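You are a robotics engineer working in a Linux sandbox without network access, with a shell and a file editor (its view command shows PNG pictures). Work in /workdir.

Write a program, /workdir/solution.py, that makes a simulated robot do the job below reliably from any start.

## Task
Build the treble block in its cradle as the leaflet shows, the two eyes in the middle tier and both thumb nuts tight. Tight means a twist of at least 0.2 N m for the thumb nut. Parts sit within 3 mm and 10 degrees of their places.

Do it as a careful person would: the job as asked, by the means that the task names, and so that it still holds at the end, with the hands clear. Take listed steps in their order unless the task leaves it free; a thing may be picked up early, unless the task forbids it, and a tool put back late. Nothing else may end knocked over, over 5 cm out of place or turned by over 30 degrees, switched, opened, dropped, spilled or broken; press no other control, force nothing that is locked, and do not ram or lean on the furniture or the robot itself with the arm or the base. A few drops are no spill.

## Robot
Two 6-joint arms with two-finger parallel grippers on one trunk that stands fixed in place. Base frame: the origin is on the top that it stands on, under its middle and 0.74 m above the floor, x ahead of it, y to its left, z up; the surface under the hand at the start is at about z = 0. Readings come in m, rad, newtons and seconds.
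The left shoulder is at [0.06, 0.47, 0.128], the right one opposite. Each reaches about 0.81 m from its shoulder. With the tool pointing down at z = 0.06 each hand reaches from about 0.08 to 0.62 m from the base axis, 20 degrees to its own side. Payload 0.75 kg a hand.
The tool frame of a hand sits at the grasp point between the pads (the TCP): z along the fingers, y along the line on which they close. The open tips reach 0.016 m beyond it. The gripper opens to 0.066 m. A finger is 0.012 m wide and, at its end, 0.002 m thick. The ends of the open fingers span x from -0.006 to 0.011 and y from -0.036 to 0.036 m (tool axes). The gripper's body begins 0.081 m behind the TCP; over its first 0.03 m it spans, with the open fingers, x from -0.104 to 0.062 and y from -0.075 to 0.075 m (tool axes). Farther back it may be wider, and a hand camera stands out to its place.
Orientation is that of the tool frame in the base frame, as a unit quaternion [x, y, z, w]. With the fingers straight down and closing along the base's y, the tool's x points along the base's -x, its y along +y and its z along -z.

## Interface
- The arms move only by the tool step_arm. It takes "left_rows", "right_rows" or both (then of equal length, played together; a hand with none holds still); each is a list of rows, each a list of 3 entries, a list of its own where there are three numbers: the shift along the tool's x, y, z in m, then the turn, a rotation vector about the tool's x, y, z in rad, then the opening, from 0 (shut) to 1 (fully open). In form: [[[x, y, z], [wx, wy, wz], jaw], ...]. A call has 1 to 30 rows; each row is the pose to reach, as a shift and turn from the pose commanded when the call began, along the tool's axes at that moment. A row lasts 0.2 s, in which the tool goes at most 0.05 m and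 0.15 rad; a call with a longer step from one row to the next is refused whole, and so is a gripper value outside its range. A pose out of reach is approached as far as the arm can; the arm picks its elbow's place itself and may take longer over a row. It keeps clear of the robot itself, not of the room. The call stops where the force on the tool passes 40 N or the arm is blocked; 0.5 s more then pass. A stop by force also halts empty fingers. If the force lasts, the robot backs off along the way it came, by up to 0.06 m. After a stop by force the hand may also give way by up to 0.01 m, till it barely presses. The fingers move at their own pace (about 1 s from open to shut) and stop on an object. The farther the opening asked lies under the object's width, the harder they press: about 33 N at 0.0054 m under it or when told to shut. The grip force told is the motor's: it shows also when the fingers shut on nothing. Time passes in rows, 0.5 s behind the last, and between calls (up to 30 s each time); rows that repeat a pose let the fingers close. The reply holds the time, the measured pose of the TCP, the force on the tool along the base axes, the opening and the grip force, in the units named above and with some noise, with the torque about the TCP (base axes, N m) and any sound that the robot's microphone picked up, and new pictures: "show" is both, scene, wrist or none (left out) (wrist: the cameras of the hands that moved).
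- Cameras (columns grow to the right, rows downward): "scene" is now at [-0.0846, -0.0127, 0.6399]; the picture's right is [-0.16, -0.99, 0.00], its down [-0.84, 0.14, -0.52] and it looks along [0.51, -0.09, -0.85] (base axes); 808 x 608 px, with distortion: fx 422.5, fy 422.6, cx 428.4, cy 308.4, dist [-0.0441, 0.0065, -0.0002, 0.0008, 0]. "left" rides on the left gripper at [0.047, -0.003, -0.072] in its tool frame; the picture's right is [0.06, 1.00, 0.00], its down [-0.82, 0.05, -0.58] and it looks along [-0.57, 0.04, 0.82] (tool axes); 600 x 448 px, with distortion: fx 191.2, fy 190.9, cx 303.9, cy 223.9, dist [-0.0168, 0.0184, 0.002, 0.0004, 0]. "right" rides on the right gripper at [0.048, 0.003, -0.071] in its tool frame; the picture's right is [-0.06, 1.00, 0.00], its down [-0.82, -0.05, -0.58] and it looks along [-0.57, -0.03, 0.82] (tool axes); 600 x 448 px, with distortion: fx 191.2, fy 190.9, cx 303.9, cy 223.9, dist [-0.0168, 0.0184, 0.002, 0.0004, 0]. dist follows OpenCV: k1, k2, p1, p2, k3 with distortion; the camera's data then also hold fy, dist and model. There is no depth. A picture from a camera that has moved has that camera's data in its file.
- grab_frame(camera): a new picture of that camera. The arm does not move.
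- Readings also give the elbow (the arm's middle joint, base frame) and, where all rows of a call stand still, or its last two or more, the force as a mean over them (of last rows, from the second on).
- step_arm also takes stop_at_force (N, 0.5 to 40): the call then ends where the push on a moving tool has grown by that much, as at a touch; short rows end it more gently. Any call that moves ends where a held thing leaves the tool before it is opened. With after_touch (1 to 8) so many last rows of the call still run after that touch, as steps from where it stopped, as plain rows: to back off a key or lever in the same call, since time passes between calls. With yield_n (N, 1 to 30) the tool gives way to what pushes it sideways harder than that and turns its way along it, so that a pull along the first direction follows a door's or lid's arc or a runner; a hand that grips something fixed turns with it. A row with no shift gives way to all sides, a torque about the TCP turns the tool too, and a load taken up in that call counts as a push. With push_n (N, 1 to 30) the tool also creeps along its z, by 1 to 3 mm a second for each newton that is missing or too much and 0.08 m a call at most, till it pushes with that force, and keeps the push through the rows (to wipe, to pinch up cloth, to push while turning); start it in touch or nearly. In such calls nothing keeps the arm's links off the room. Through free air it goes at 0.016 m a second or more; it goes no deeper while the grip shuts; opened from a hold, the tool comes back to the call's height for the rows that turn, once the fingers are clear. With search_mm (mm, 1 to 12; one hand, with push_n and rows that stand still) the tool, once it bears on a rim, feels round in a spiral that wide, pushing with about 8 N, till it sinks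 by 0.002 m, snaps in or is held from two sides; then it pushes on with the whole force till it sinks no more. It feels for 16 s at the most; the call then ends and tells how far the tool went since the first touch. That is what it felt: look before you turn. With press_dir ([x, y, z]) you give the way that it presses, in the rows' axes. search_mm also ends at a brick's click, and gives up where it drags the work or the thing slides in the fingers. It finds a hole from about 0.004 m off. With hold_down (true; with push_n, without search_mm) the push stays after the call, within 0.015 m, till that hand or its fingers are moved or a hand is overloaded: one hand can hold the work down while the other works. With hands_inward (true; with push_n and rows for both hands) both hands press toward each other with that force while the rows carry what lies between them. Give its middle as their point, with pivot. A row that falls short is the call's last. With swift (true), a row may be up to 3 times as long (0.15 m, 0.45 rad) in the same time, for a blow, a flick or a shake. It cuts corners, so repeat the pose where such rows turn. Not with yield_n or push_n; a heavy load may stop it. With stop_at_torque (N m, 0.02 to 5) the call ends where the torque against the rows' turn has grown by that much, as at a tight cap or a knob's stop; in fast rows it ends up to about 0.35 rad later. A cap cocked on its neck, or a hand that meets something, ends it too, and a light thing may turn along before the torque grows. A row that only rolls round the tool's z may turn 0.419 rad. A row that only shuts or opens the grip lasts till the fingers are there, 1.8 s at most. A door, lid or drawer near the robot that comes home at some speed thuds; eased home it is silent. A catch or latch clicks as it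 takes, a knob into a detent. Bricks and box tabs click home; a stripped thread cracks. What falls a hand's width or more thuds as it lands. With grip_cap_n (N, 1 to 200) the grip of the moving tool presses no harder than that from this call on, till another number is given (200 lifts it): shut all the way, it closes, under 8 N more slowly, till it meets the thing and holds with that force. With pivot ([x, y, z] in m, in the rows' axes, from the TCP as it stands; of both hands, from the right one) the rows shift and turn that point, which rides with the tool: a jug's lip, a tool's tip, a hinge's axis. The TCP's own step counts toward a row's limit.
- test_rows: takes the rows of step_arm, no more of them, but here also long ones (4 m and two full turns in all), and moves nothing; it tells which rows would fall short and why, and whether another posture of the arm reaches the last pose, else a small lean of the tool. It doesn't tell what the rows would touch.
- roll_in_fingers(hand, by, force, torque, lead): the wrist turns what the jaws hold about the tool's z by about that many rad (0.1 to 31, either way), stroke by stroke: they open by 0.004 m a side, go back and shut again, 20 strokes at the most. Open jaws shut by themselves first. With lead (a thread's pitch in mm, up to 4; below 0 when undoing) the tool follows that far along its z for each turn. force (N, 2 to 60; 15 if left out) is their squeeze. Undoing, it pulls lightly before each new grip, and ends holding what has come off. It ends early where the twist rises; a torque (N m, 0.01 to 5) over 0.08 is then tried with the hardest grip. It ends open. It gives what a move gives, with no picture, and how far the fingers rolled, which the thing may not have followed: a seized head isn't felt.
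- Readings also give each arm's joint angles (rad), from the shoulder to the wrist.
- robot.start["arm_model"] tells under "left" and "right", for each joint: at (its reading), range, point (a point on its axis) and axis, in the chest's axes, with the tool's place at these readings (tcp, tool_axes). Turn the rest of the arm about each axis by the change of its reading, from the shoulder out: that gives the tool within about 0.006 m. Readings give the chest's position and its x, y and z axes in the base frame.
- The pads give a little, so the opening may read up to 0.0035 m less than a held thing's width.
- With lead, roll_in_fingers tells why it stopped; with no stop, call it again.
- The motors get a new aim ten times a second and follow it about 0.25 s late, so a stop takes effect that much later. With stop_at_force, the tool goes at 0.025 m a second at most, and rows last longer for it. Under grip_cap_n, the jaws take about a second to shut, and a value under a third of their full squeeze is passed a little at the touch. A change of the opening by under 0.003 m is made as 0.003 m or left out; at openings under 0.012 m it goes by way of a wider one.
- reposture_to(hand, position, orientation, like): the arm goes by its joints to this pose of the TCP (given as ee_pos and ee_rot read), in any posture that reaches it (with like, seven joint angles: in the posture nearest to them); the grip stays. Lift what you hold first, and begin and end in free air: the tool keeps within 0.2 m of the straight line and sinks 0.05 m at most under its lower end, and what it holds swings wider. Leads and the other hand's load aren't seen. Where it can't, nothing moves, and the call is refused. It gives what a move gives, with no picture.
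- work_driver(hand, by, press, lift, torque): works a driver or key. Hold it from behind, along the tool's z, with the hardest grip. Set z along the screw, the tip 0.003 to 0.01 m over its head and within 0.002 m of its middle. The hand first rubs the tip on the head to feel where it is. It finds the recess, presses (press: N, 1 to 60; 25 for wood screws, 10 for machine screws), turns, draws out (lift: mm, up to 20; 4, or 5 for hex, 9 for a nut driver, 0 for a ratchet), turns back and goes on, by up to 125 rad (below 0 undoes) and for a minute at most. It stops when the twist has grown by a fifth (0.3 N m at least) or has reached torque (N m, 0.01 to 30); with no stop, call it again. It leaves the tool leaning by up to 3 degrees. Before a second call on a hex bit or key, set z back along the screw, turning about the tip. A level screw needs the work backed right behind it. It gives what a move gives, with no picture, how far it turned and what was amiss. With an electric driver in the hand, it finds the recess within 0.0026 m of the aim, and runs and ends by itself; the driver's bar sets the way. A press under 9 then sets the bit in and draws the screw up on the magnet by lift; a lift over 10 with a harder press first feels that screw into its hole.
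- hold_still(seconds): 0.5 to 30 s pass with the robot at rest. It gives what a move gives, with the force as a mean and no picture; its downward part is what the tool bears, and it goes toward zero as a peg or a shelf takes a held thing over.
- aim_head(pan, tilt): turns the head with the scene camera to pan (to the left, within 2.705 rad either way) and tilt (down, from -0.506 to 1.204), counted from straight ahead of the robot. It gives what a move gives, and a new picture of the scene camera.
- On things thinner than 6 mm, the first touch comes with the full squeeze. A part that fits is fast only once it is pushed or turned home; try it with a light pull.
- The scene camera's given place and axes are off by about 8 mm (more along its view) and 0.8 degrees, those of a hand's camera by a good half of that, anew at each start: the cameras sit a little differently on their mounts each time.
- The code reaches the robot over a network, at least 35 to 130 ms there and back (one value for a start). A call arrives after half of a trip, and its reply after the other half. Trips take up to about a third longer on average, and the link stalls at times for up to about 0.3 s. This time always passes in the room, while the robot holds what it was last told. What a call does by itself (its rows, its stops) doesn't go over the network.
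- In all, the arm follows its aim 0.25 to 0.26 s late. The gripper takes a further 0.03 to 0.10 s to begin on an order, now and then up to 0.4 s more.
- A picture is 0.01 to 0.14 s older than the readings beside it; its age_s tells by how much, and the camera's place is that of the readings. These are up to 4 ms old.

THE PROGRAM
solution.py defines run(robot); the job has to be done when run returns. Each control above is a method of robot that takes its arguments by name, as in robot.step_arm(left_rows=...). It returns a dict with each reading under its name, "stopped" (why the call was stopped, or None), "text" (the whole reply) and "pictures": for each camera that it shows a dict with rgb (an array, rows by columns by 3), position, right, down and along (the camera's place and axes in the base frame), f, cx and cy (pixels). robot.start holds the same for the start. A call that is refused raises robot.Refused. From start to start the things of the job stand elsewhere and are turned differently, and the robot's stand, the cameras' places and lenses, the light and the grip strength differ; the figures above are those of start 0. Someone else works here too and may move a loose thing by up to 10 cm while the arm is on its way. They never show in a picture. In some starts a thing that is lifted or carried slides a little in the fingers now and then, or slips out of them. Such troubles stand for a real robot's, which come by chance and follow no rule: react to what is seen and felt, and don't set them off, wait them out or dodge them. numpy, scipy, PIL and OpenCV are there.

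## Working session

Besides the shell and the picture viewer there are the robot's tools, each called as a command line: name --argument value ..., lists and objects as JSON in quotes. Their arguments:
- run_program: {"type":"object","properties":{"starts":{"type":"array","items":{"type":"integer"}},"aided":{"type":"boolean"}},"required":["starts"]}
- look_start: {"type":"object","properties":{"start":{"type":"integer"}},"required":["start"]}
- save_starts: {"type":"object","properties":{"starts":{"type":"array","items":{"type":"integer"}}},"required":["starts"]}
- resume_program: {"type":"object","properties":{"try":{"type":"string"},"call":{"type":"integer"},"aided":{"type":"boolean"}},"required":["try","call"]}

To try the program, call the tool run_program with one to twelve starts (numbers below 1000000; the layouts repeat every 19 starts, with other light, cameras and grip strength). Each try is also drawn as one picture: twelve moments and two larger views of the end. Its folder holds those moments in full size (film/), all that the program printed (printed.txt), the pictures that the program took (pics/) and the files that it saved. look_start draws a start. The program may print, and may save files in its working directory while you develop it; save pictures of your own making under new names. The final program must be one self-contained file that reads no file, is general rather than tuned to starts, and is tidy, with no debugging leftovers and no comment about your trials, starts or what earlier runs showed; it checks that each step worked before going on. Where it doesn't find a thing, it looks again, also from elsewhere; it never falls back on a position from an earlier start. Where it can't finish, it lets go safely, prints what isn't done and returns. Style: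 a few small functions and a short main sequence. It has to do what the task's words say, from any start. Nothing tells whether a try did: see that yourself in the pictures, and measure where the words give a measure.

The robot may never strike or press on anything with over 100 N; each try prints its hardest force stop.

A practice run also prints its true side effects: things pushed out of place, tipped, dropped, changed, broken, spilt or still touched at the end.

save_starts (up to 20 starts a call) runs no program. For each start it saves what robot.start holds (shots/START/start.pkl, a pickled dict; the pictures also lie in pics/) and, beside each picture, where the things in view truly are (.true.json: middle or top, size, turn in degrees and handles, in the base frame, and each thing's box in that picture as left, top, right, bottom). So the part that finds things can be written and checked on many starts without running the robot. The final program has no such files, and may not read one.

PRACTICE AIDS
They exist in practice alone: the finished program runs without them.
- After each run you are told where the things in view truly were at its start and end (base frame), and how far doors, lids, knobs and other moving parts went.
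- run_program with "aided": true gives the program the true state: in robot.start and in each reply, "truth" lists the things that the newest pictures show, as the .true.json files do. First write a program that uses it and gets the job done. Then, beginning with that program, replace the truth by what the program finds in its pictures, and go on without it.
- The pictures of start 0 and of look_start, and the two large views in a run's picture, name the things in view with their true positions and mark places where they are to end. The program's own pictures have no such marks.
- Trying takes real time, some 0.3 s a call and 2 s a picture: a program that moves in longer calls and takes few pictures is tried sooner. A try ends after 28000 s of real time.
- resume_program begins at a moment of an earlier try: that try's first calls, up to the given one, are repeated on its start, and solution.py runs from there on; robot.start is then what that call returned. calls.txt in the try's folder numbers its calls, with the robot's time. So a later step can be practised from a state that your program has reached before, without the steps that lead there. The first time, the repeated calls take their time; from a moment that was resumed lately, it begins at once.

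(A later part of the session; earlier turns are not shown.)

View /workdir/w/a.png

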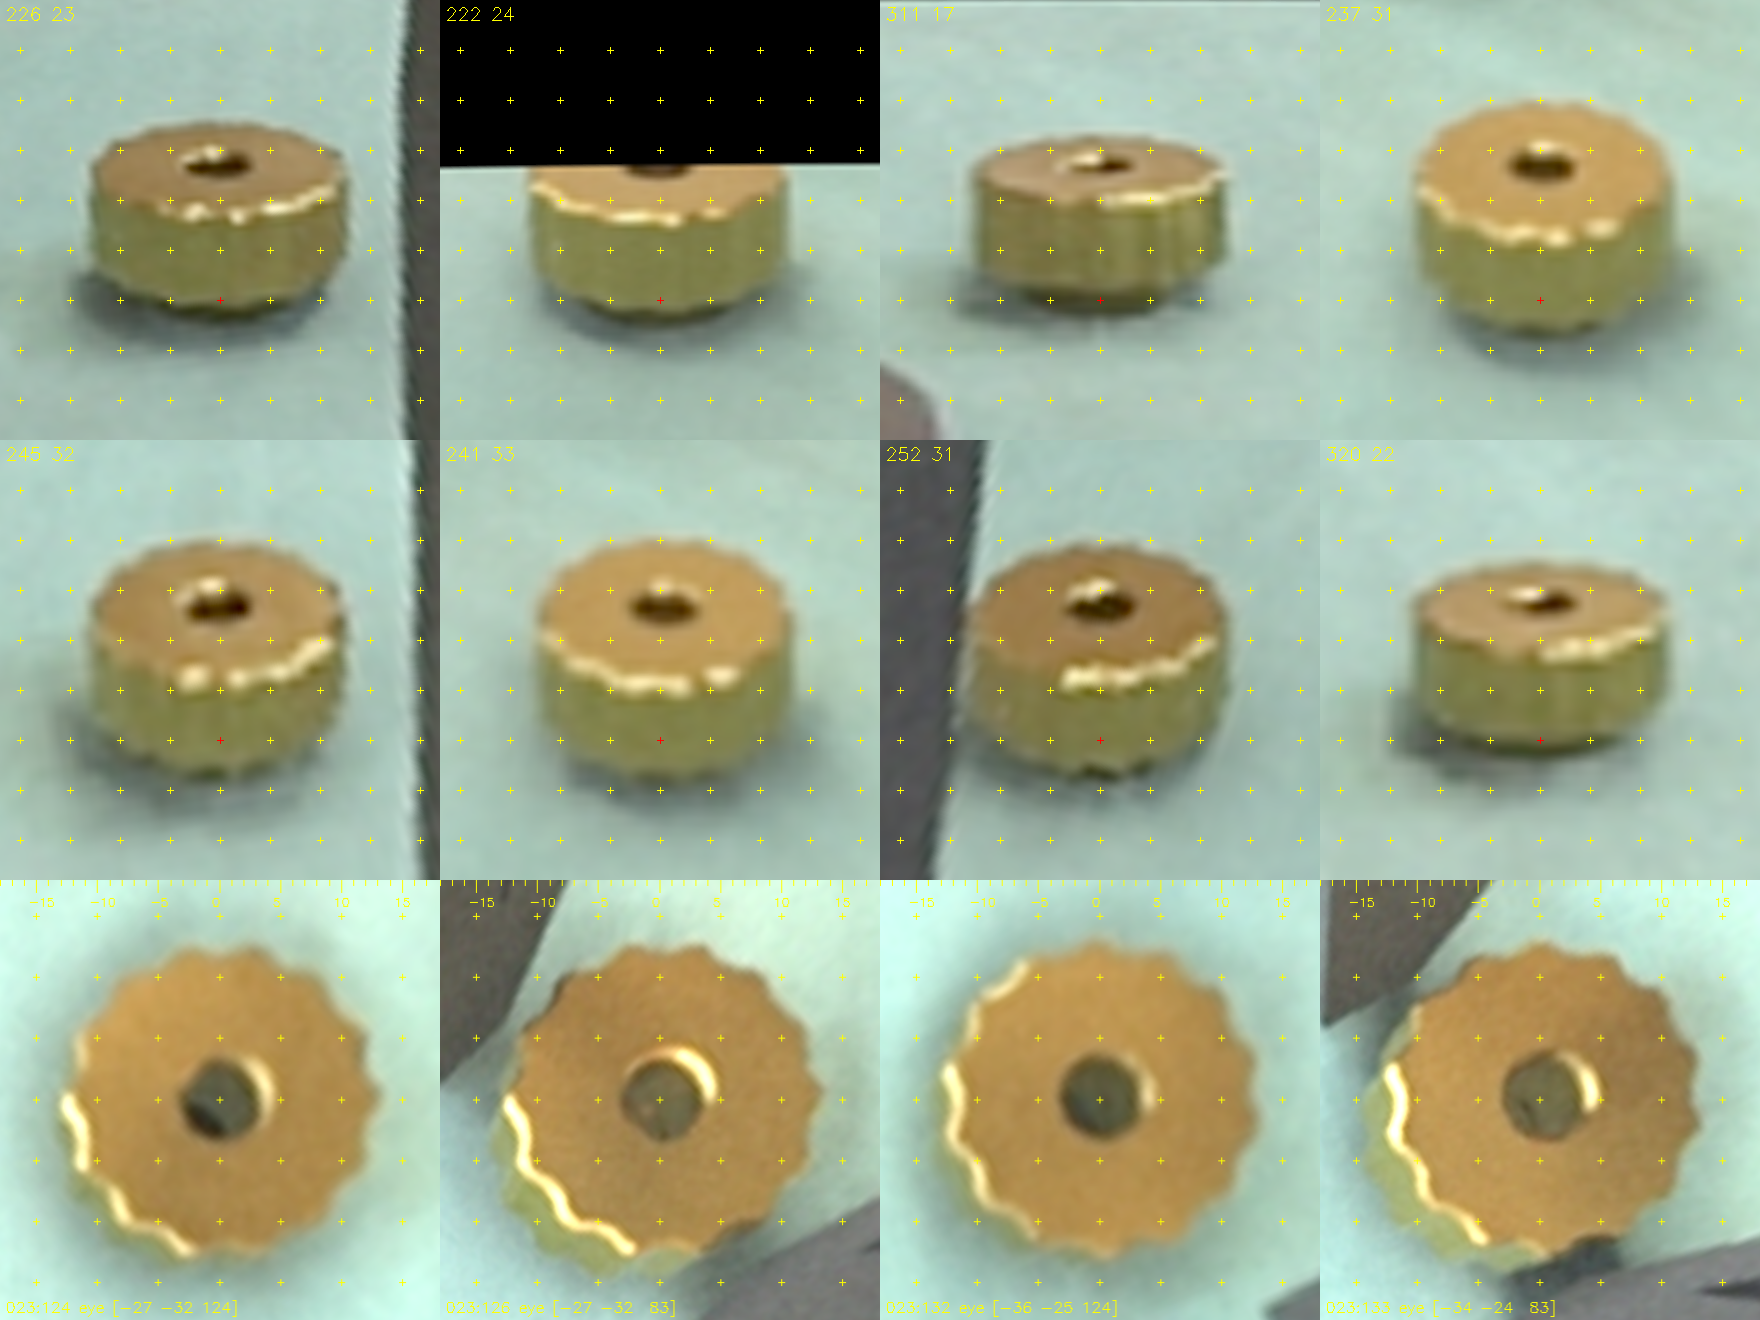

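```bash
cd /workdir && cat mk && wc -l s/*.py && cat s/a_geo.py s/b_shapes.py
```

```text
#!/bin/bash
cd /workdir
if [ "$1" = final ]; then cat s/[a-z]_*.py | grep -v '#DBG' > solution.py
else cat s/[a-z]_*.py w/log2.py > solution.py; fi
if [ "$1" = from ]; then python3 - "$2" "$3" <<'P'
import sys,glob,pickle,base64,zlib
d=glob.glob(f'runs/{sys.argv[1]}*/states.pkl')[0]; n,blob=pickle.load(open(d,'rb'))[int(sys.argv[2])]
open('solution.py','a').write(f"import base64,zlib\nRESUME=({n},zlib.decompress(base64.b64decode({base64.b64encode(zlib.compress(blob))!r}))); RESUME_STEP={sys.argv[2]}\n")
print(d.split('/')[1],'call',n)
P
fi
python3 -m py_compile solution.py
  135 s/a_geo.py
  138 s/b_shapes.py
  254 s/c_view.py
  114 s/d_belief.py
  157 s/e_arm.py
  168 s/f_plan.py
  230 s/g_world.py
  197 s/h_work.py
    7 s/z_main.py
 1400 total
"""Builds the treble block in its cradle with two soft, roughly calibrated arms.

The head camera finds the parts. A sweep of the hand cameras then calibrates the arms, and every later
picture refines the arm, the parts and the grip in one filter. Lengths are in m; the shapes are in mm.
"""
import cv2
import numpy as np
from scipy.spatial.transform import Rotation

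MM = 1e-3
UP = np.array([0, 0, 1.0])
SIDES = {"left": 1, "right": -1}


class Trouble(Exception):
    """A step has not worked."""


# ---------------------------------------------------------------- poses

def pose(R=np.eye(3), p=(0, 0, 0)):
    T = np.eye(4)
    T[:3, :3], T[:3, 3] = R, p
    return T


def turn(axis, angle):
    i, j = (axis + 1) % 3, (axis + 2) % 3
    R = np.eye(3)
    R[i, i] = R[j, j] = np.cos(angle)
    R[j, i] = np.sin(angle)
    R[i, j] = -R[j, i]
    return R


def flat(x=0, y=0, yaw=0, z=0):
    return pose(turn(2, yaw), (x, y, z))


def shifted(T, by):
    return pose(T[:3, :3], T[:3, 3] + by)


def inv(T):
    return pose(T[:3, :3].T, -T[:3, :3].T @ T[:3, 3])


def apply(T, points):
    return points @ T[:3, :3].T + T[:3, 3]


def twist(x):
    return pose(Rotation.from_rotvec(x[3:]).as_matrix(), x[:3])


def untwist(T):
    return np.r_[T[:3, 3], Rotation.from_matrix(T[:3, :3]).as_rotvec()]


def adjoint(T):
    R = T[:3, :3]
    return np.block([[R, np.cross(T[:3, 3], R.T).T], [np.zeros((3, 3)), R]])


def yaw_of(T):
    return np.arctan2(T[1, 0], T[0, 0])


def upright(T, z=0):
    return flat(T[0, 3], T[1, 3], yaw_of(T), z)


def gap(A, B):
    return np.hypot(*(A[:2, 3] - B[:2, 3]))


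# ---------------------------------------------------------------- arm kinematics

UPPER_ARM, FOREARM, HAND = np.array([0.05955, 0, 0.3]), 0.3, 0.1997
LOWEST = np.array([-2.9, -1.7, 0.34, -2.9, 0.25, -2.95])
HIGHEST = np.array([2.9, 1.15, 2.9, 2.9, 2.14, 2.95])
FLANGE = turn(1, np.pi / 2)
DOWN = np.diag([-1.0, 1, -1])


def shoulder(side):
    return np.array([0.06, 0.47 * SIDES[side], 0.128])


def chain(q, side):
    """The tool's pose, and the axis of each joint with a point on it."""
    R0 = turn(2, q[0])
    R1 = R0 @ turn(1, q[1])
    R2 = R1 @ turn(1, q[2] - np.pi / 2)
    R3 = R2 @ turn(0, q[3])
    R5 = R3 @ turn(1, q[4]) @ turn(0, q[5])
    root = shoulder(side)
    elbow = root + R1 @ UPPER_ARM
    wrist = elbow + R2[:, 0] * FOREARM
    axes = np.array([UP, R0[:, 1], R0[:, 1], R2[:, 0], R3[:, 1], R5[:, 0]])
    return pose(R5 @ FLANGE, wrist + R5[:, 0] * HAND), axes, np.array([root, root, elbow, wrist, wrist, wrist])


def forward(q, side):
    return chain(q, side)[0]


def inverse(T, side):
    """Joint angles for a tool pose, elbow up. Out of reach, the arm comes out fully stretched."""
    wrist = T[:3, 3] - T[:3, 2] * HAND - shoulder(side)
    upper, kink = np.linalg.norm(UPPER_ARM), np.arctan2(UPPER_ARM[0], UPPER_ARM[2])
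    bend = np.arccos(np.clip((wrist @ wrist - upper ** 2 - FOREARM ** 2) / (2 * upper * FOREARM), -1, 1))
    q0 = np.arctan2(wrist[1], wrist[0])
    q1 = np.arctan2(np.hypot(*wrist[:2]), wrist[2]) - kink
    q1 -= np.arctan2(FOREARM * np.sin(bend), upper + FOREARM * np.cos(bend))
    M = (turn(2, q0) @ turn(1, q1 + bend + kink - np.pi / 2)).T @ T[:3, :3] @ FLANGE.T
    return np.array([q0, q1, bend + kink, np.arctan2(M[1, 0], -M[2, 0]),
                     np.arccos(np.clip(M[0, 0], -1, 1)), np.arctan2(M[0, 1], M[0, 2])])


def room_to_limits(q):
    return min((q - LOWEST).min(), (HIGHEST - q).min())


def weight_torques(q, side):
    """What the arm's own weight asks of each joint, N m."""
    T, axes, at = chain(q, side)
    links = ((1, 0.8, 0.25 * at[1] + 0.75 * at[2]), (2, 0.33, 0.65 * at[2] + 0.35 * at[3]),
             (3, 0.41, 0.16 * at[2] + 0.84 * at[3]), (5, 0.715, apply(T, np.array([-0.008, 0, -0.1]))))
    torques = np.zeros(6)
    for joint, mass, middle in links:
        arm = middle - at[:joint + 1]
        torques[:joint + 1] += 9.81 * mass * (arm[:, 0] * axes[:joint + 1, 1] - arm[:, 1] * axes[:joint + 1, 0])
    return torques


# ---------------------------------------------------------------- shapes

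def oval(a, b, power=2.0, x=0, y=0, span=np.pi, n=48):
    angle = np.linspace(-span, span, n, endpoint=span < np.pi)
    c, s = np.cos(angle), np.sin(angle)
    r = (abs(c) ** power + abs(s) ** power) ** (-1 / power)
    return np.c_[x + a * r * c, y + b * r * s]


def circle(r, x=0, y=0):
    return oval(r, r, 2, x, y)


def box(a, b, x=0):
    return np.array([[x + a, b], [x - a, b], [x - a, -b], [x + a, -b]], float)


def oval_end(a, b, power, cut):
    return oval(a, b, power, span=np.arctan2((1 - (cut / a) ** power) ** (1 / power), cut / a), n=33)


class Prism:
    """An outline with holes, drawn up from z0 to z1, with points and tangents along its rims."""

    def __init__(self, loops, z0, z1, top, side=None, walls=None, foot=True):
        self.loops = [np.array(loop) * MM for loop in loops]
        self.z0, self.z1, self.top, self.side, self.walls = z0 * MM, z1 * MM, top, side, walls
        self.middle = (self.loops[0].min(0) + self.loops[0].max(0)) / 2
        self.radius = np.linalg.norm(self.loops[0] - self.middle, axis=1).max()
        rims = [self.rim(loop, self.z1) for loop in self.loops]
        self.rims = np.vstack(rims + [self.rim(self.loops[0], self.z0 + 0.7 * MM)] * foot)
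        self.corner = self.middle - self.radius - 0.3 * MM
        solid = np.zeros((int(2 * self.radius / 1e-4) + 8,) * 2, np.uint8)
        cv2.fillPoly(solid, [np.round((loop - self.corner) / 1e-4).astype(np.int32) for loop in self.loops], 1)
        self.solid = cv2.erode(solid, np.ones((5, 5))) > 0

    @staticmethod
    def rim(loop, z):
        step = np.roll(loop, -1, 0) - loop
        length = np.linalg.norm(step, axis=1)
        run = np.r_[0, np.cumsum(length)]
        n = int(run[-1] / (1.5 * MM))
        at = (np.arange(n) + 0.5) * run[-1] / n
        i = np.searchsorted(run, at) - 1
        along = step[i] / length[i, None]
        return np.c_[loop[i] + (at - run[i])[:, None] * along, np.full(n, z), along, np.zeros(n)]

    def edges(self, eye):
        """Rows of point and tangent, with the upright edges as they show from the eye."""
        if not self.walls:
            return self.rims
        corners = self.loops[0]
        if self.walls == "round":
            d = eye[:2] - self.middle
            angle = np.arctan2(d[1], d[0]) + np.array([1, -1]) * np.arccos(min(1, self.radius / np.hypot(*d)))
            corners = self.middle + self.radius * np.c_[np.cos(angle), np.sin(angle)]
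        z = np.arange(self.z0 + MM, self.z1, 1.5 * MM)
        lines = np.c_[np.repeat(corners, len(z), 0), np.tile(z, len(corners)), np.tile(UP, (len(z) * len(corners), 1))]
        return np.vstack([self.rims, lines])

    def hides(self, points, eye):
        """Whether the prism lies between each point and the eye."""
        ray, off = eye - points + 1e-9, points[:, :2] - self.middle
        through = (np.array([[self.z0 + 1e-4], [self.z1 - 1e-4]]) - points[:, 2]) / ray[:, 2]
        square = (ray[:, :2] ** 2).sum(1)
        nearest = -(off * ray[:, :2]).sum(1) / square
        half = np.sqrt(np.maximum(nearest ** 2 - ((off ** 2).sum(1) - self.radius ** 2) / square, 0))
        enter = np.maximum(np.maximum(through.min(0), nearest - half), 0)
        leave = np.minimum(np.minimum(through.max(0), nearest + half), 1)
        hidden = leave > enter
        t = enter[hidden, None] + (leave - enter)[hidden, None] * np.linspace(0.04, 0.96, 9)
        cell = (points[hidden, None, :2] + t[..., None] * ray[hidden, None, :2] - self.corner) / 1e-4 + 0.5
        hidden[hidden] = self.solid[cell[..., 1].astype(int), cell[..., 0].astype(int)].any(1)
        return hidden


BOLT = 46
BOARD, CHEEK_TOP, POST_TOP, STUD_TOP = 12 * MM, 12 * MM, 96 * MM, 109 * MM


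def make_shapes():
    plate = oval(63, 29, 2.78, n=96)
    holes = [box(5, 5, BOLT), box(5, 5, -BOLT), circle(6.5)]
    spacer = [oval_end(63, 29, 2.78, 35) - [BOLT, 0], box(5, 5)]
    jaw = np.vstack([oval_end(63.8, 29.8, 2.78, 30), [[30, 36], [80, 36], [80, -36], [30, -36]]])

    def eye(inner, outer):
        x = outer + 14.4
        return [Prism([circle(outer, x), circle(inner, x)], 3.8, 12.6, "steel"),
                Prism([circle(outer - 2, x), circle(inner + 2, x)], 12.6, 14.7, "steel", foot=False),
                Prism(spacer, 0, 16.3, "steel", "mirror")]

    return {
        "cradle": [Prism([box(90, 55)], 0, 11.5, "board", "board")]
        + [Prism([jaw * s], 12, 18, "blue") for s in (1, -1)]
        + [Prism([circle(3.7, x, y)], 12, 12.3, None, foot=False) for x in (75.1, -75.1) for y in (44.1, -44.1)],
        "bolted cheek": [Prism([plate], 0, 11.1, "oak", "oak"), Prism([circle(6)], 12, 94.4, "post", "post", "round")]
        + [Prism([box(4.5, 4.5, x)], 12, 94, "post", "post", "flat") for x in (BOLT, -BOLT)]
        + [Prism([circle(3, x)], 94, 106.8, None, None, "round", False) for x in (BOLT, -BOLT)],
        "partition": [Prism([plate] + holes, 0, 9.3, "oak", "oak")],
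        "strapped cheek": [Prism([plate], 0, 9.9, "oak", "oak"),
                           Prism([oval(55.5, 10.6, 7.5, n=96)] + holes, 10, 13.9, "steel", foot=False)],
        "wooden spacer": [Prism(spacer, 0, 16.3, "red", "red")],
        "small eye": eye(6.5, 14), "large eye": eye(13, 21),
        "bush": [Prism([circle(9.7), circle(6.8)], 0, 16, "brass", "brass", "round")],
        "sheave": [Prism([circle(25.85), circle(10.75)], 0, 15.5, "dark", "dark")],
        "nut": [Prism([circle(12.6), circle(3.3)], 0, 13.85, "brass", "brass", "round")],
    }


SHAPES = make_shapes()
LOOKS_ALIKE = {"cradle": 2, "bolted cheek": 2, "partition": 2, "strapped cheek": 2, "wooden spacer": 1,
               "small eye": 1, "large eye": 1, "bush": 24, "sheave": 24, "nut": 24}  # times in a full turn
FINGER = ((16, -3.5, 8.5, 2), (0, -8, 13, 8), (-20, -14, 19, 17), (-40, -21, 26, 23), (-55, -26, 30, 24),
          (-81, -19, 24, 24))  # sections: z, x from, x to, thickness
HAND_BOXES = (((-19, -75, -108), (25, 75, -81)), ((24, -10, -90), (65, 10, -67)), ((-50, -22, -140), (25, 22, -85)),
              ((-104, -26, -140), (-50, 26, -92)), ((-30, -30, -230), (30, 30, -140)))


def hand_cloud():
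    """Points on the fingers when shut, the way each moves as they open, and points on the rest of the hand."""
    sections, fingers, body = np.array(FINGER[::-1], float), [], []
    for z in np.r_[16:-20:-3, -20:-82:-5]:
        x0, x1, thick = (np.interp(z, sections[:, 0], sections[:, k]) for k in (1, 2, 3))
        ring = box((x1 - x0) / 2, thick / 2, (x0 + x1) / 2) + [0, thick / 2]
        for a, b in zip(ring, np.roll(ring, 1, 0)):
            fingers += [[*p, z] for p in np.linspace(a, b, int(np.hypot(*(b - a)) / 5) + 1, endpoint=False)]
    for (low, high), step in zip(HAND_BOXES, (5, 5, 8, 8, 15)):
        grid = np.stack(np.meshgrid(*[np.linspace(a, b, (b - a) // step + 2) for a, b in zip(low, high)]), -1)
        body.append(grid[(np.isclose(grid, low) | np.isclose(grid, high)).any(-1)])
    fingers, body = np.array(fingers), np.vstack(body)
    points = np.vstack([fingers, fingers * [1, -1, 1], body]) * MM
    return points, np.outer(np.repeat([0.5, -0.5, 0], [len(fingers), len(fingers), len(body)]), [0, 1, 0])


HAND_POINTS, HAND_SPREAD = hand_cloud()
```

```bash
cd /workdir && cat s/c_view.py
```

```text
# ---------------------------------------------------------------- pictures

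class View:
    """A picture with its lens; free marks what the robot does not hide."""

    def __init__(self, picture):
        self.rgb = picture["rgb"].astype(np.float32)
        self.focal, self.centre = np.array([picture["f"], picture["fy"]]), np.array([picture["cx"], picture["cy"]])
        self.lens = picture["dist"]
        axes = np.c_[picture["right"], picture["down"], picture["along"]]
        self.told = pose(Rotation.from_matrix(axes).as_matrix(), picture["position"])
        self.free = np.ones(self.rgb.shape[:2], np.uint8)
        self.grain = None

    def pixels(self, points):
        x, y = (np.clip(points[..., k] / np.maximum(points[..., 2], 1e-4), -2.5, 2.5) for k in (0, 1))
        k1, k2, p1, p2, k3 = self.lens
        r = x * x + y * y
        bulge = 1 + r * (k1 + r * (k2 + r * k3))
        bent = [x * bulge + 2 * p1 * x * y + p2 * (r + 2 * x * x), y * bulge + p1 * (r + 2 * y * y) + 2 * p2 * x * y]
        return np.stack(bent, -1) * self.focal + self.centre

    def shows(self, points):
        uv = self.pixels(points)
        inside = (points[..., 2] > 0.02) & ((uv > 3) & (uv < np.array(self.free.shape[::-1]) - 4)).all(-1)
        inside[inside] = self.free[uv[inside][:, 1].astype(int), uv[inside][:, 0].astype(int)] > 0
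        return inside

    def cover(self, points, margin):
        """Marks the hull of these points as hidden."""
        hull = cv2.convexHull(self.pixels(points).astype(np.int32))
        cv2.fillConvexPoly(self.free, hull, 0)
        cv2.polylines(self.free, [hull], True, 0, 2 * margin)

    def across(self, points, tangents):
        """For edge points: pixel, normal, and how the pixel moves along the normal as the point moves."""
        uv = self.pixels(points)
        slope = np.stack([self.pixels(points + 1e-5 * e) - uv for e in np.eye(3)], -1) / 1e-5
        along = np.einsum("nij,nj->ni", slope, tangents) + 1e-9
        normal = along[:, ::-1] * [-1, 1] / np.linalg.norm(along, axis=1)[:, None]
        return uv, normal, np.einsum("ni,nij->nj", normal, slope), np.linalg.norm(along, axis=1) * 1.5 * MM

    def nearest_edge(self, uv, normal, reach):
        """How far along each normal the picture has an edge, and how clear that is."""
        steps = np.arange(-reach - 1, reach + 1.01, 0.5)
        line, aside = uv[:, None] + steps[:, None] * normal[:, None], (normal[:, ::-1] * [1, -1])[:, None]
        profile = sum(cv2.remap(self.rgb, (line + k * aside).astype(np.float32), None, cv2.INTER_CUBIC,
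                                borderMode=cv2.BORDER_REPLICATE) for k in (-0.8, 0, 0.8)) / 3
        rise = np.linalg.norm(profile[:, 2:] - profile[:, :-2], axis=2)
        steps, mid = steps[2:-2], rise[:, 1:-1]
        score = ((mid >= rise[:, :-2]) & (mid > rise[:, 2:])) * mid / (mid + 25) * np.exp(-0.85 * (steps / reach) ** 2)
        rows, best = np.arange(len(uv)), score.argmax(1)
        a, b, c = (rise[rows, best + k] for k in range(3))
        found = score[rows, best] > 0
        return steps[best] + found * 0.25 * (a - c) / np.minimum(a - 2 * b + c, -1e-6), found * b * b / (b * b + 225)

    def best_shift(self, uv, normal, reach):
        """The shift of these edge points that lays them best on edges of their own direction, and its score."""
        if self.grain is None:
            soft = cv2.GaussianBlur(self.rgb, (0, 0), 0.8)
            gx, gy = cv2.Sobel(soft, -1, 1, 0) / 8, cv2.Sobel(soft, -1, 0, 1) / 8
            grain = np.dstack([(gx * gx - gy * gy).sum(2), 2 * (gx * gy).sum(2)])
            grain *= (self.free / ((gx * gx + gy * gy).sum(2) + 64))[..., None]
            self.grain = cv2.GaussianBlur(grain, (0, 0), 0.8)
        some = np.linspace(0, len(uv) - 1, min(200, len(uv))).astype(int)
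        shifts = np.mgrid[-reach:reach + 1, -reach:reach + 1].reshape(2, -1).T
        grain = cv2.remap(self.grain, (uv[some] + shifts[:, None]).astype(np.float32), None, cv2.INTER_LINEAR)
        nx, ny = normal[some].T
        score = (grain[..., 0] * (nx * nx - ny * ny) + grain[..., 1] * 2 * nx * ny).mean(1)
        return shifts[score.argmax()], score.max()


def visible_edges(view, kind, T, others=()):
    """The edges of a thing at T in the camera's frame that neither it nor the others (kind, pose) hide."""
    eye = inv(T)[:3, 3]
    edges = np.vstack([prism.edges(eye) for prism in SHAPES[kind]])
    edges = edges[view.shows(apply(T, edges[:, :3]))]
    for other, at in [(kind, T), *others]:
        back = inv(at)
        for prism in SHAPES[other]:
            edges = edges[~prism.hides(apply(back @ T, edges[:, :3]), back[:3, 3])]
    return edges


def edge_evidence(view, edges, T, reach):
    """Normal equations for a small motion of the thing in its own frame, and the share of edges that fit."""
    uv, normal, slope, length = view.across(apply(T, edges[:, :3]), edges[:, 3:] @ T[:3, :3].T)
    miss, clear = view.nearest_edge(uv, normal, reach)
    slope = slope @ T[:3, :3]
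    rows = np.c_[slope, np.cross(edges[:, :3], slope)]
    weight = clear * np.minimum(1, length / 2) / (1 + (miss * 3 / reach) ** 2)
    return rows.T @ (rows * weight[:, None]), rows.T @ (weight * miss), np.mean((abs(miss) < 0.8) & (clear > 0.15))


def fit_on_table(view, camera, kind, T):
    """Slides and turns a thing on the table till its edges fit. Returns its pose and the share that fit."""
    share, free = 0, [0, 1, 5]
    for reach in (4, 3, 2, 2):
        edges = visible_edges(view, kind, inv(camera) @ T)
        if len(edges) < 20:
            return T, 0
        H, g, share = edge_evidence(view, edges, inv(camera) @ T, reach)
        stiff = np.diag([1e4, 1e4, 1e2 if LOOKS_ALIKE[kind] < 3 else 1e9])
        T = T @ flat(*np.linalg.solve(H[np.ix_(free, free)] + stiff, g[free]))
    return T, share


def spot_evidence(view, T, point, uv, sigma):
    """Normal equations for a point of the thing that shows at pixel uv."""
    at = apply(T, point)
    slope = np.stack([view.pixels(at + 1e-5 * e) - view.pixels(at) for e in T[:3, :3].T], -1) / 1e-5
    rows = np.c_[slope, np.cross(point, slope)] / sigma
    return rows.T @ rows, rows.T @ (uv - view.pixels(at)) / sigma


# ---------------------------------------------------------------- finding things by colour and outline

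CELL = 1.5 * MM
TABLE = np.array([[0.0, -0.76], [0.8, 0.76]])
SIGHT_LEVEL = 8 * MM
# Mean and spread of log red/green, log blue/green and log brightness, each counted from the table's.
MATERIALS = {"table": ((0.01, 0, -0.05), (0.05, 0.035, 0.2)), "oak": ((0.5, -0.41, -0.15), (0.07, 0.09, 0.28)),
             "board": ((0.38, -0.19, 0), (0.05, 0.05, 0.2)), "blue": ((0.15, 0.14, -0.2), (0.05, 0.05, 0.25)),
             "red": ((0.57, -0.14, -0.5), (0.13, 0.08, 0.38)), "dark": ((0.29, 0.015, -0.78), (0.07, 0.04, 0.28)),
             "steel": ((0.25, 0.025, -0.05), (0.06, 0.045, 0.32)), "mirror": ((0.06, 0.02, -0.5), (0.09, 0.04, 0.22)),
             "brass": ((0.4, -0.42, -0.66), (0.12, 0.15, 0.33)), "post": ((0.17, -0.06, -0.56), (0.11, 0.07, 0.2))}


class TableMap:
    """A picture redrawn as if from straight above, with how well each cell suits each material (-1 to 1)."""

    def __init__(self, view, camera, bounds=TABLE):
        self.eye = camera[:3, 3]
        x, y = np.meshgrid(*[np.arange(a, b, CELL) for a, b in TABLE.T])
        points = apply(inv(camera), np.dstack([x, y, np.full(x.shape, SIGHT_LEVEL)]))
        near = np.hypot(x - self.eye[0], y - self.eye[1]) < 1.7 * self.eye[2]
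        self.seen = near & (x < bounds[1, 0]) & (y > bounds[0, 1]) & (y < bounds[1, 1])
        self.seen &= (np.hypot(x - 0.06, abs(y) - 0.47) > 0.1) & (np.hypot(x, y) > 0.06)
        self.seen[self.seen] = view.shows(points[self.seen])
        uv = np.zeros((*x.shape, 2), np.float32)
        uv[self.seen] = view.pixels(points[self.seen])
        log = np.log(cv2.remap(view.rgb, uv, None, cv2.INTER_LINEAR) + 8)
        bare = self.seen & (log[..., 1] - log[..., 0] > 0.12)
        log -= np.median(log[bare], 0) if bare.any() else 0
        self.colour = np.dstack([log[..., 0] - log[..., 1], log[..., 2] - log[..., 1], log.mean(2)])
        colours = self.colour[self.seen]
        far = {name: (((colours - mean) / spread) ** 2).sum(1) for name, (mean, spread) in MATERIALS.items()}
        least = np.minimum(np.min(list(far.values()), 0), 12)
        self.suits = {name: np.zeros(x.shape, np.float32) for name in far}
        for name in far:
            self.suits[name][self.seen] = 2 * np.exp((least - far[name]) / 6) - 1
        self.suits["post"] = np.max([self.suits["post"], self.suits["steel"], np.minimum(self.suits["oak"], 0)], 0)
        self.stuff = self.seen & (self.suits["table"] < 0)

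    def furniture(self):
        """The table's bounds, and the corners of the leaflet, which leans back from a notch in the bare top."""
        bare = cv2.erode((self.suits["table"] > 0.5).astype(np.uint8), np.ones((5, 5)))
        _, labels, stats, _ = cv2.connectedComponentsWithStats(bare)
        bare = labels == 1 + stats[1:, cv2.CC_STAT_AREA].argmax()
        bounds = TABLE[0] + np.percentile(np.argwhere(bare)[:, ::-1], [0.2, 99.8], axis=0) * CELL
        y = TABLE[0, 1] + np.arange(len(bare)) * CELL
        far = TABLE[0, 0] + (bare * np.arange(bare.shape[1])).max(1) * CELL
        notch = (far < bounds[1, 0] - 0.1) & (abs(y - bounds[:, 1].mean()) < 0.36)
        if notch.sum() * CELL < 0.3:
            raise Trouble("the leaflet is not in sight")
        foot = np.median(far[notch]) + 0.008
        return bounds, np.array([[foot + back, side, z] for back, z in ((0, 0), (0.155, 0.26))
                                 for side in np.percentile(y[notch & (far < foot + 0.02)], [0.5, 99.5])])

    def cells(self, points):
        """Where points in the room show on the map."""
        drop = (self.eye[2] - SIGHT_LEVEL) / np.maximum(self.eye[2] - points[:, 2:], 0.02)
        return (self.eye[:2] + (points[:, :2] - self.eye[:2]) * drop - TABLE[0]) / CELL

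    def stencil(self, kind, T):
        """A mask for each material of the thing, the cell of their corner, and the whole outline."""
        def cells(loop, z):
            return self.cells(apply(T, np.c_[loop, np.full(len(loop), z)]))
        faces = []
        for prism in SHAPES[kind]:
            top = [cells(loop, prism.z1) for loop in prism.loops]
            if prism.side:
                both = np.vstack([top[0], cells(prism.loops[0], prism.z0)]).astype(np.float32)
                faces.append((prism.side, cv2.convexHull(both)[:, 0]))
            faces += [(prism.top, top[0])] + [(None, hole) for hole in top[1:]]
        corner = np.floor(np.vstack([face for _, face in faces]).min(0)).astype(int)
        size = np.ceil(np.vstack([face for _, face in faces]).max(0)).astype(int) - corner + 1
        names, label = [None, *MATERIALS], np.full(size[::-1], -1, np.int16)
        for name, face in faces:
            face = [np.round((face - corner) * 16).astype(np.int32)]
            cv2.fillPoly(label, face, names.index(name), shift=4)
            cv2.polylines(label, face, True, 0, shift=4)
        used = {name for name, _ in faces if name}
        return {name: (label == names.index(name)).astype(np.float32) for name in used}, corner, label >= 0

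    @staticmethod
    def window(image, corner, shape):
        rows, columns = (np.arange(corner[1 - k], corner[1 - k] + shape[k]) for k in (0, 1))
        return image.take(rows, 0, mode="clip").take(columns, 1, mode="clip")

    def match(self, kind, T, reach):
        """The best place for a thing within reach cells of T: summed score, mean score and pose."""
        masks, corner, outline = self.stencil(kind, T)
        shape = np.array(outline.shape) + 2 * reach[::-1]
        score = sum(cv2.matchTemplate(self.window(self.suits[name], corner - reach, shape), mask, cv2.TM_CCORR)
                    for name, mask in masks.items())
        _, best, _, at = cv2.minMaxLoc(score)
        return best, best / sum(mask.sum() for mask in masks.values()), shifted(T, np.r_[(at - reach) * CELL, 0])

    def best_fit(self, kind, middle, reach):
        alike = LOOKS_ALIKE[kind]
        yaws = np.arange(0, 2 * np.pi / alike, np.radians(15))
        best = max((self.match(kind, flat(*middle, yaw), reach) for yaw in yaws), key=lambda fit: fit[0])
        for step in np.radians([6, 3]):
            turns = (-step, 0, step) if alike < 3 else (0,)
            best = max((self.match(kind, best[2] @ flat(yaw=t), np.array([4, 4])) for t in turns), key=lambda f: f[0])
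        return best

    def strike(self, kind, T):
        """Takes a thing off the map. Returns the share of bare table in what shows around it."""
        _, corner, outline = self.stencil(kind, T)
        wide, snug = (cv2.dilate(np.pad(outline, 6).astype(np.uint8), np.ones((n, n))) > 0 for n in (13, 3))
        ring = self.window(self.suits["table"], corner - 6, wide.shape)[wide & ~snug]
        rows, columns = np.nonzero(snug)
        cells = (np.clip(rows + corner[1] - 6, 0, len(self.seen) - 1),
                 np.clip(columns + corner[0] - 6, 0, self.seen.shape[1] - 1))
        self.stuff[cells] = False
        for name in MATERIALS:
            self.suits[name][cells] = 0 if name == "table" else -0.3
        return (ring > 0).sum() / max(1, (ring != 0).sum())

    def things(self, kinds):
        """Kind, pose and score of whatever lies on the table and has not been struck off."""
        found = []
        solid = cv2.morphologyEx(self.stuff.astype(np.uint8), cv2.MORPH_OPEN, np.ones((3, 3)))
        count, labels = cv2.connectedComponents(cv2.dilate(solid, np.ones((3, 3))))
        for patch in (labels == n for n in range(1, count)):
            while True:
                fits = []
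                for kind in kinds:
                    main = max(SHAPES[kind], key=lambda prism: prism.radius)
                    cells = np.argwhere(patch & (self.suits[main.top] > 0.3))[:, ::-1]
                    if len(cells) > 0.25 * cv2.contourArea((main.loops[0] / CELL).astype(np.float32)):
                        middle = TABLE[0] + (cells.min(0) + cells.max(0)) / 2 * CELL
                        fits.append((*self.best_fit(kind, middle, np.ptp(cells, axis=0) // 2 + 8), kind))
                fits = [fit for fit in fits if fit[1] > 0.42]
                if not fits:
                    break
                _, score, T, kind = max(fits, key=lambda fit: fit[0] * fit[1] ** 0.5)
                if self.strike(kind, T) > 0.3:
                    found.append((kind, T, score))
        return found
```

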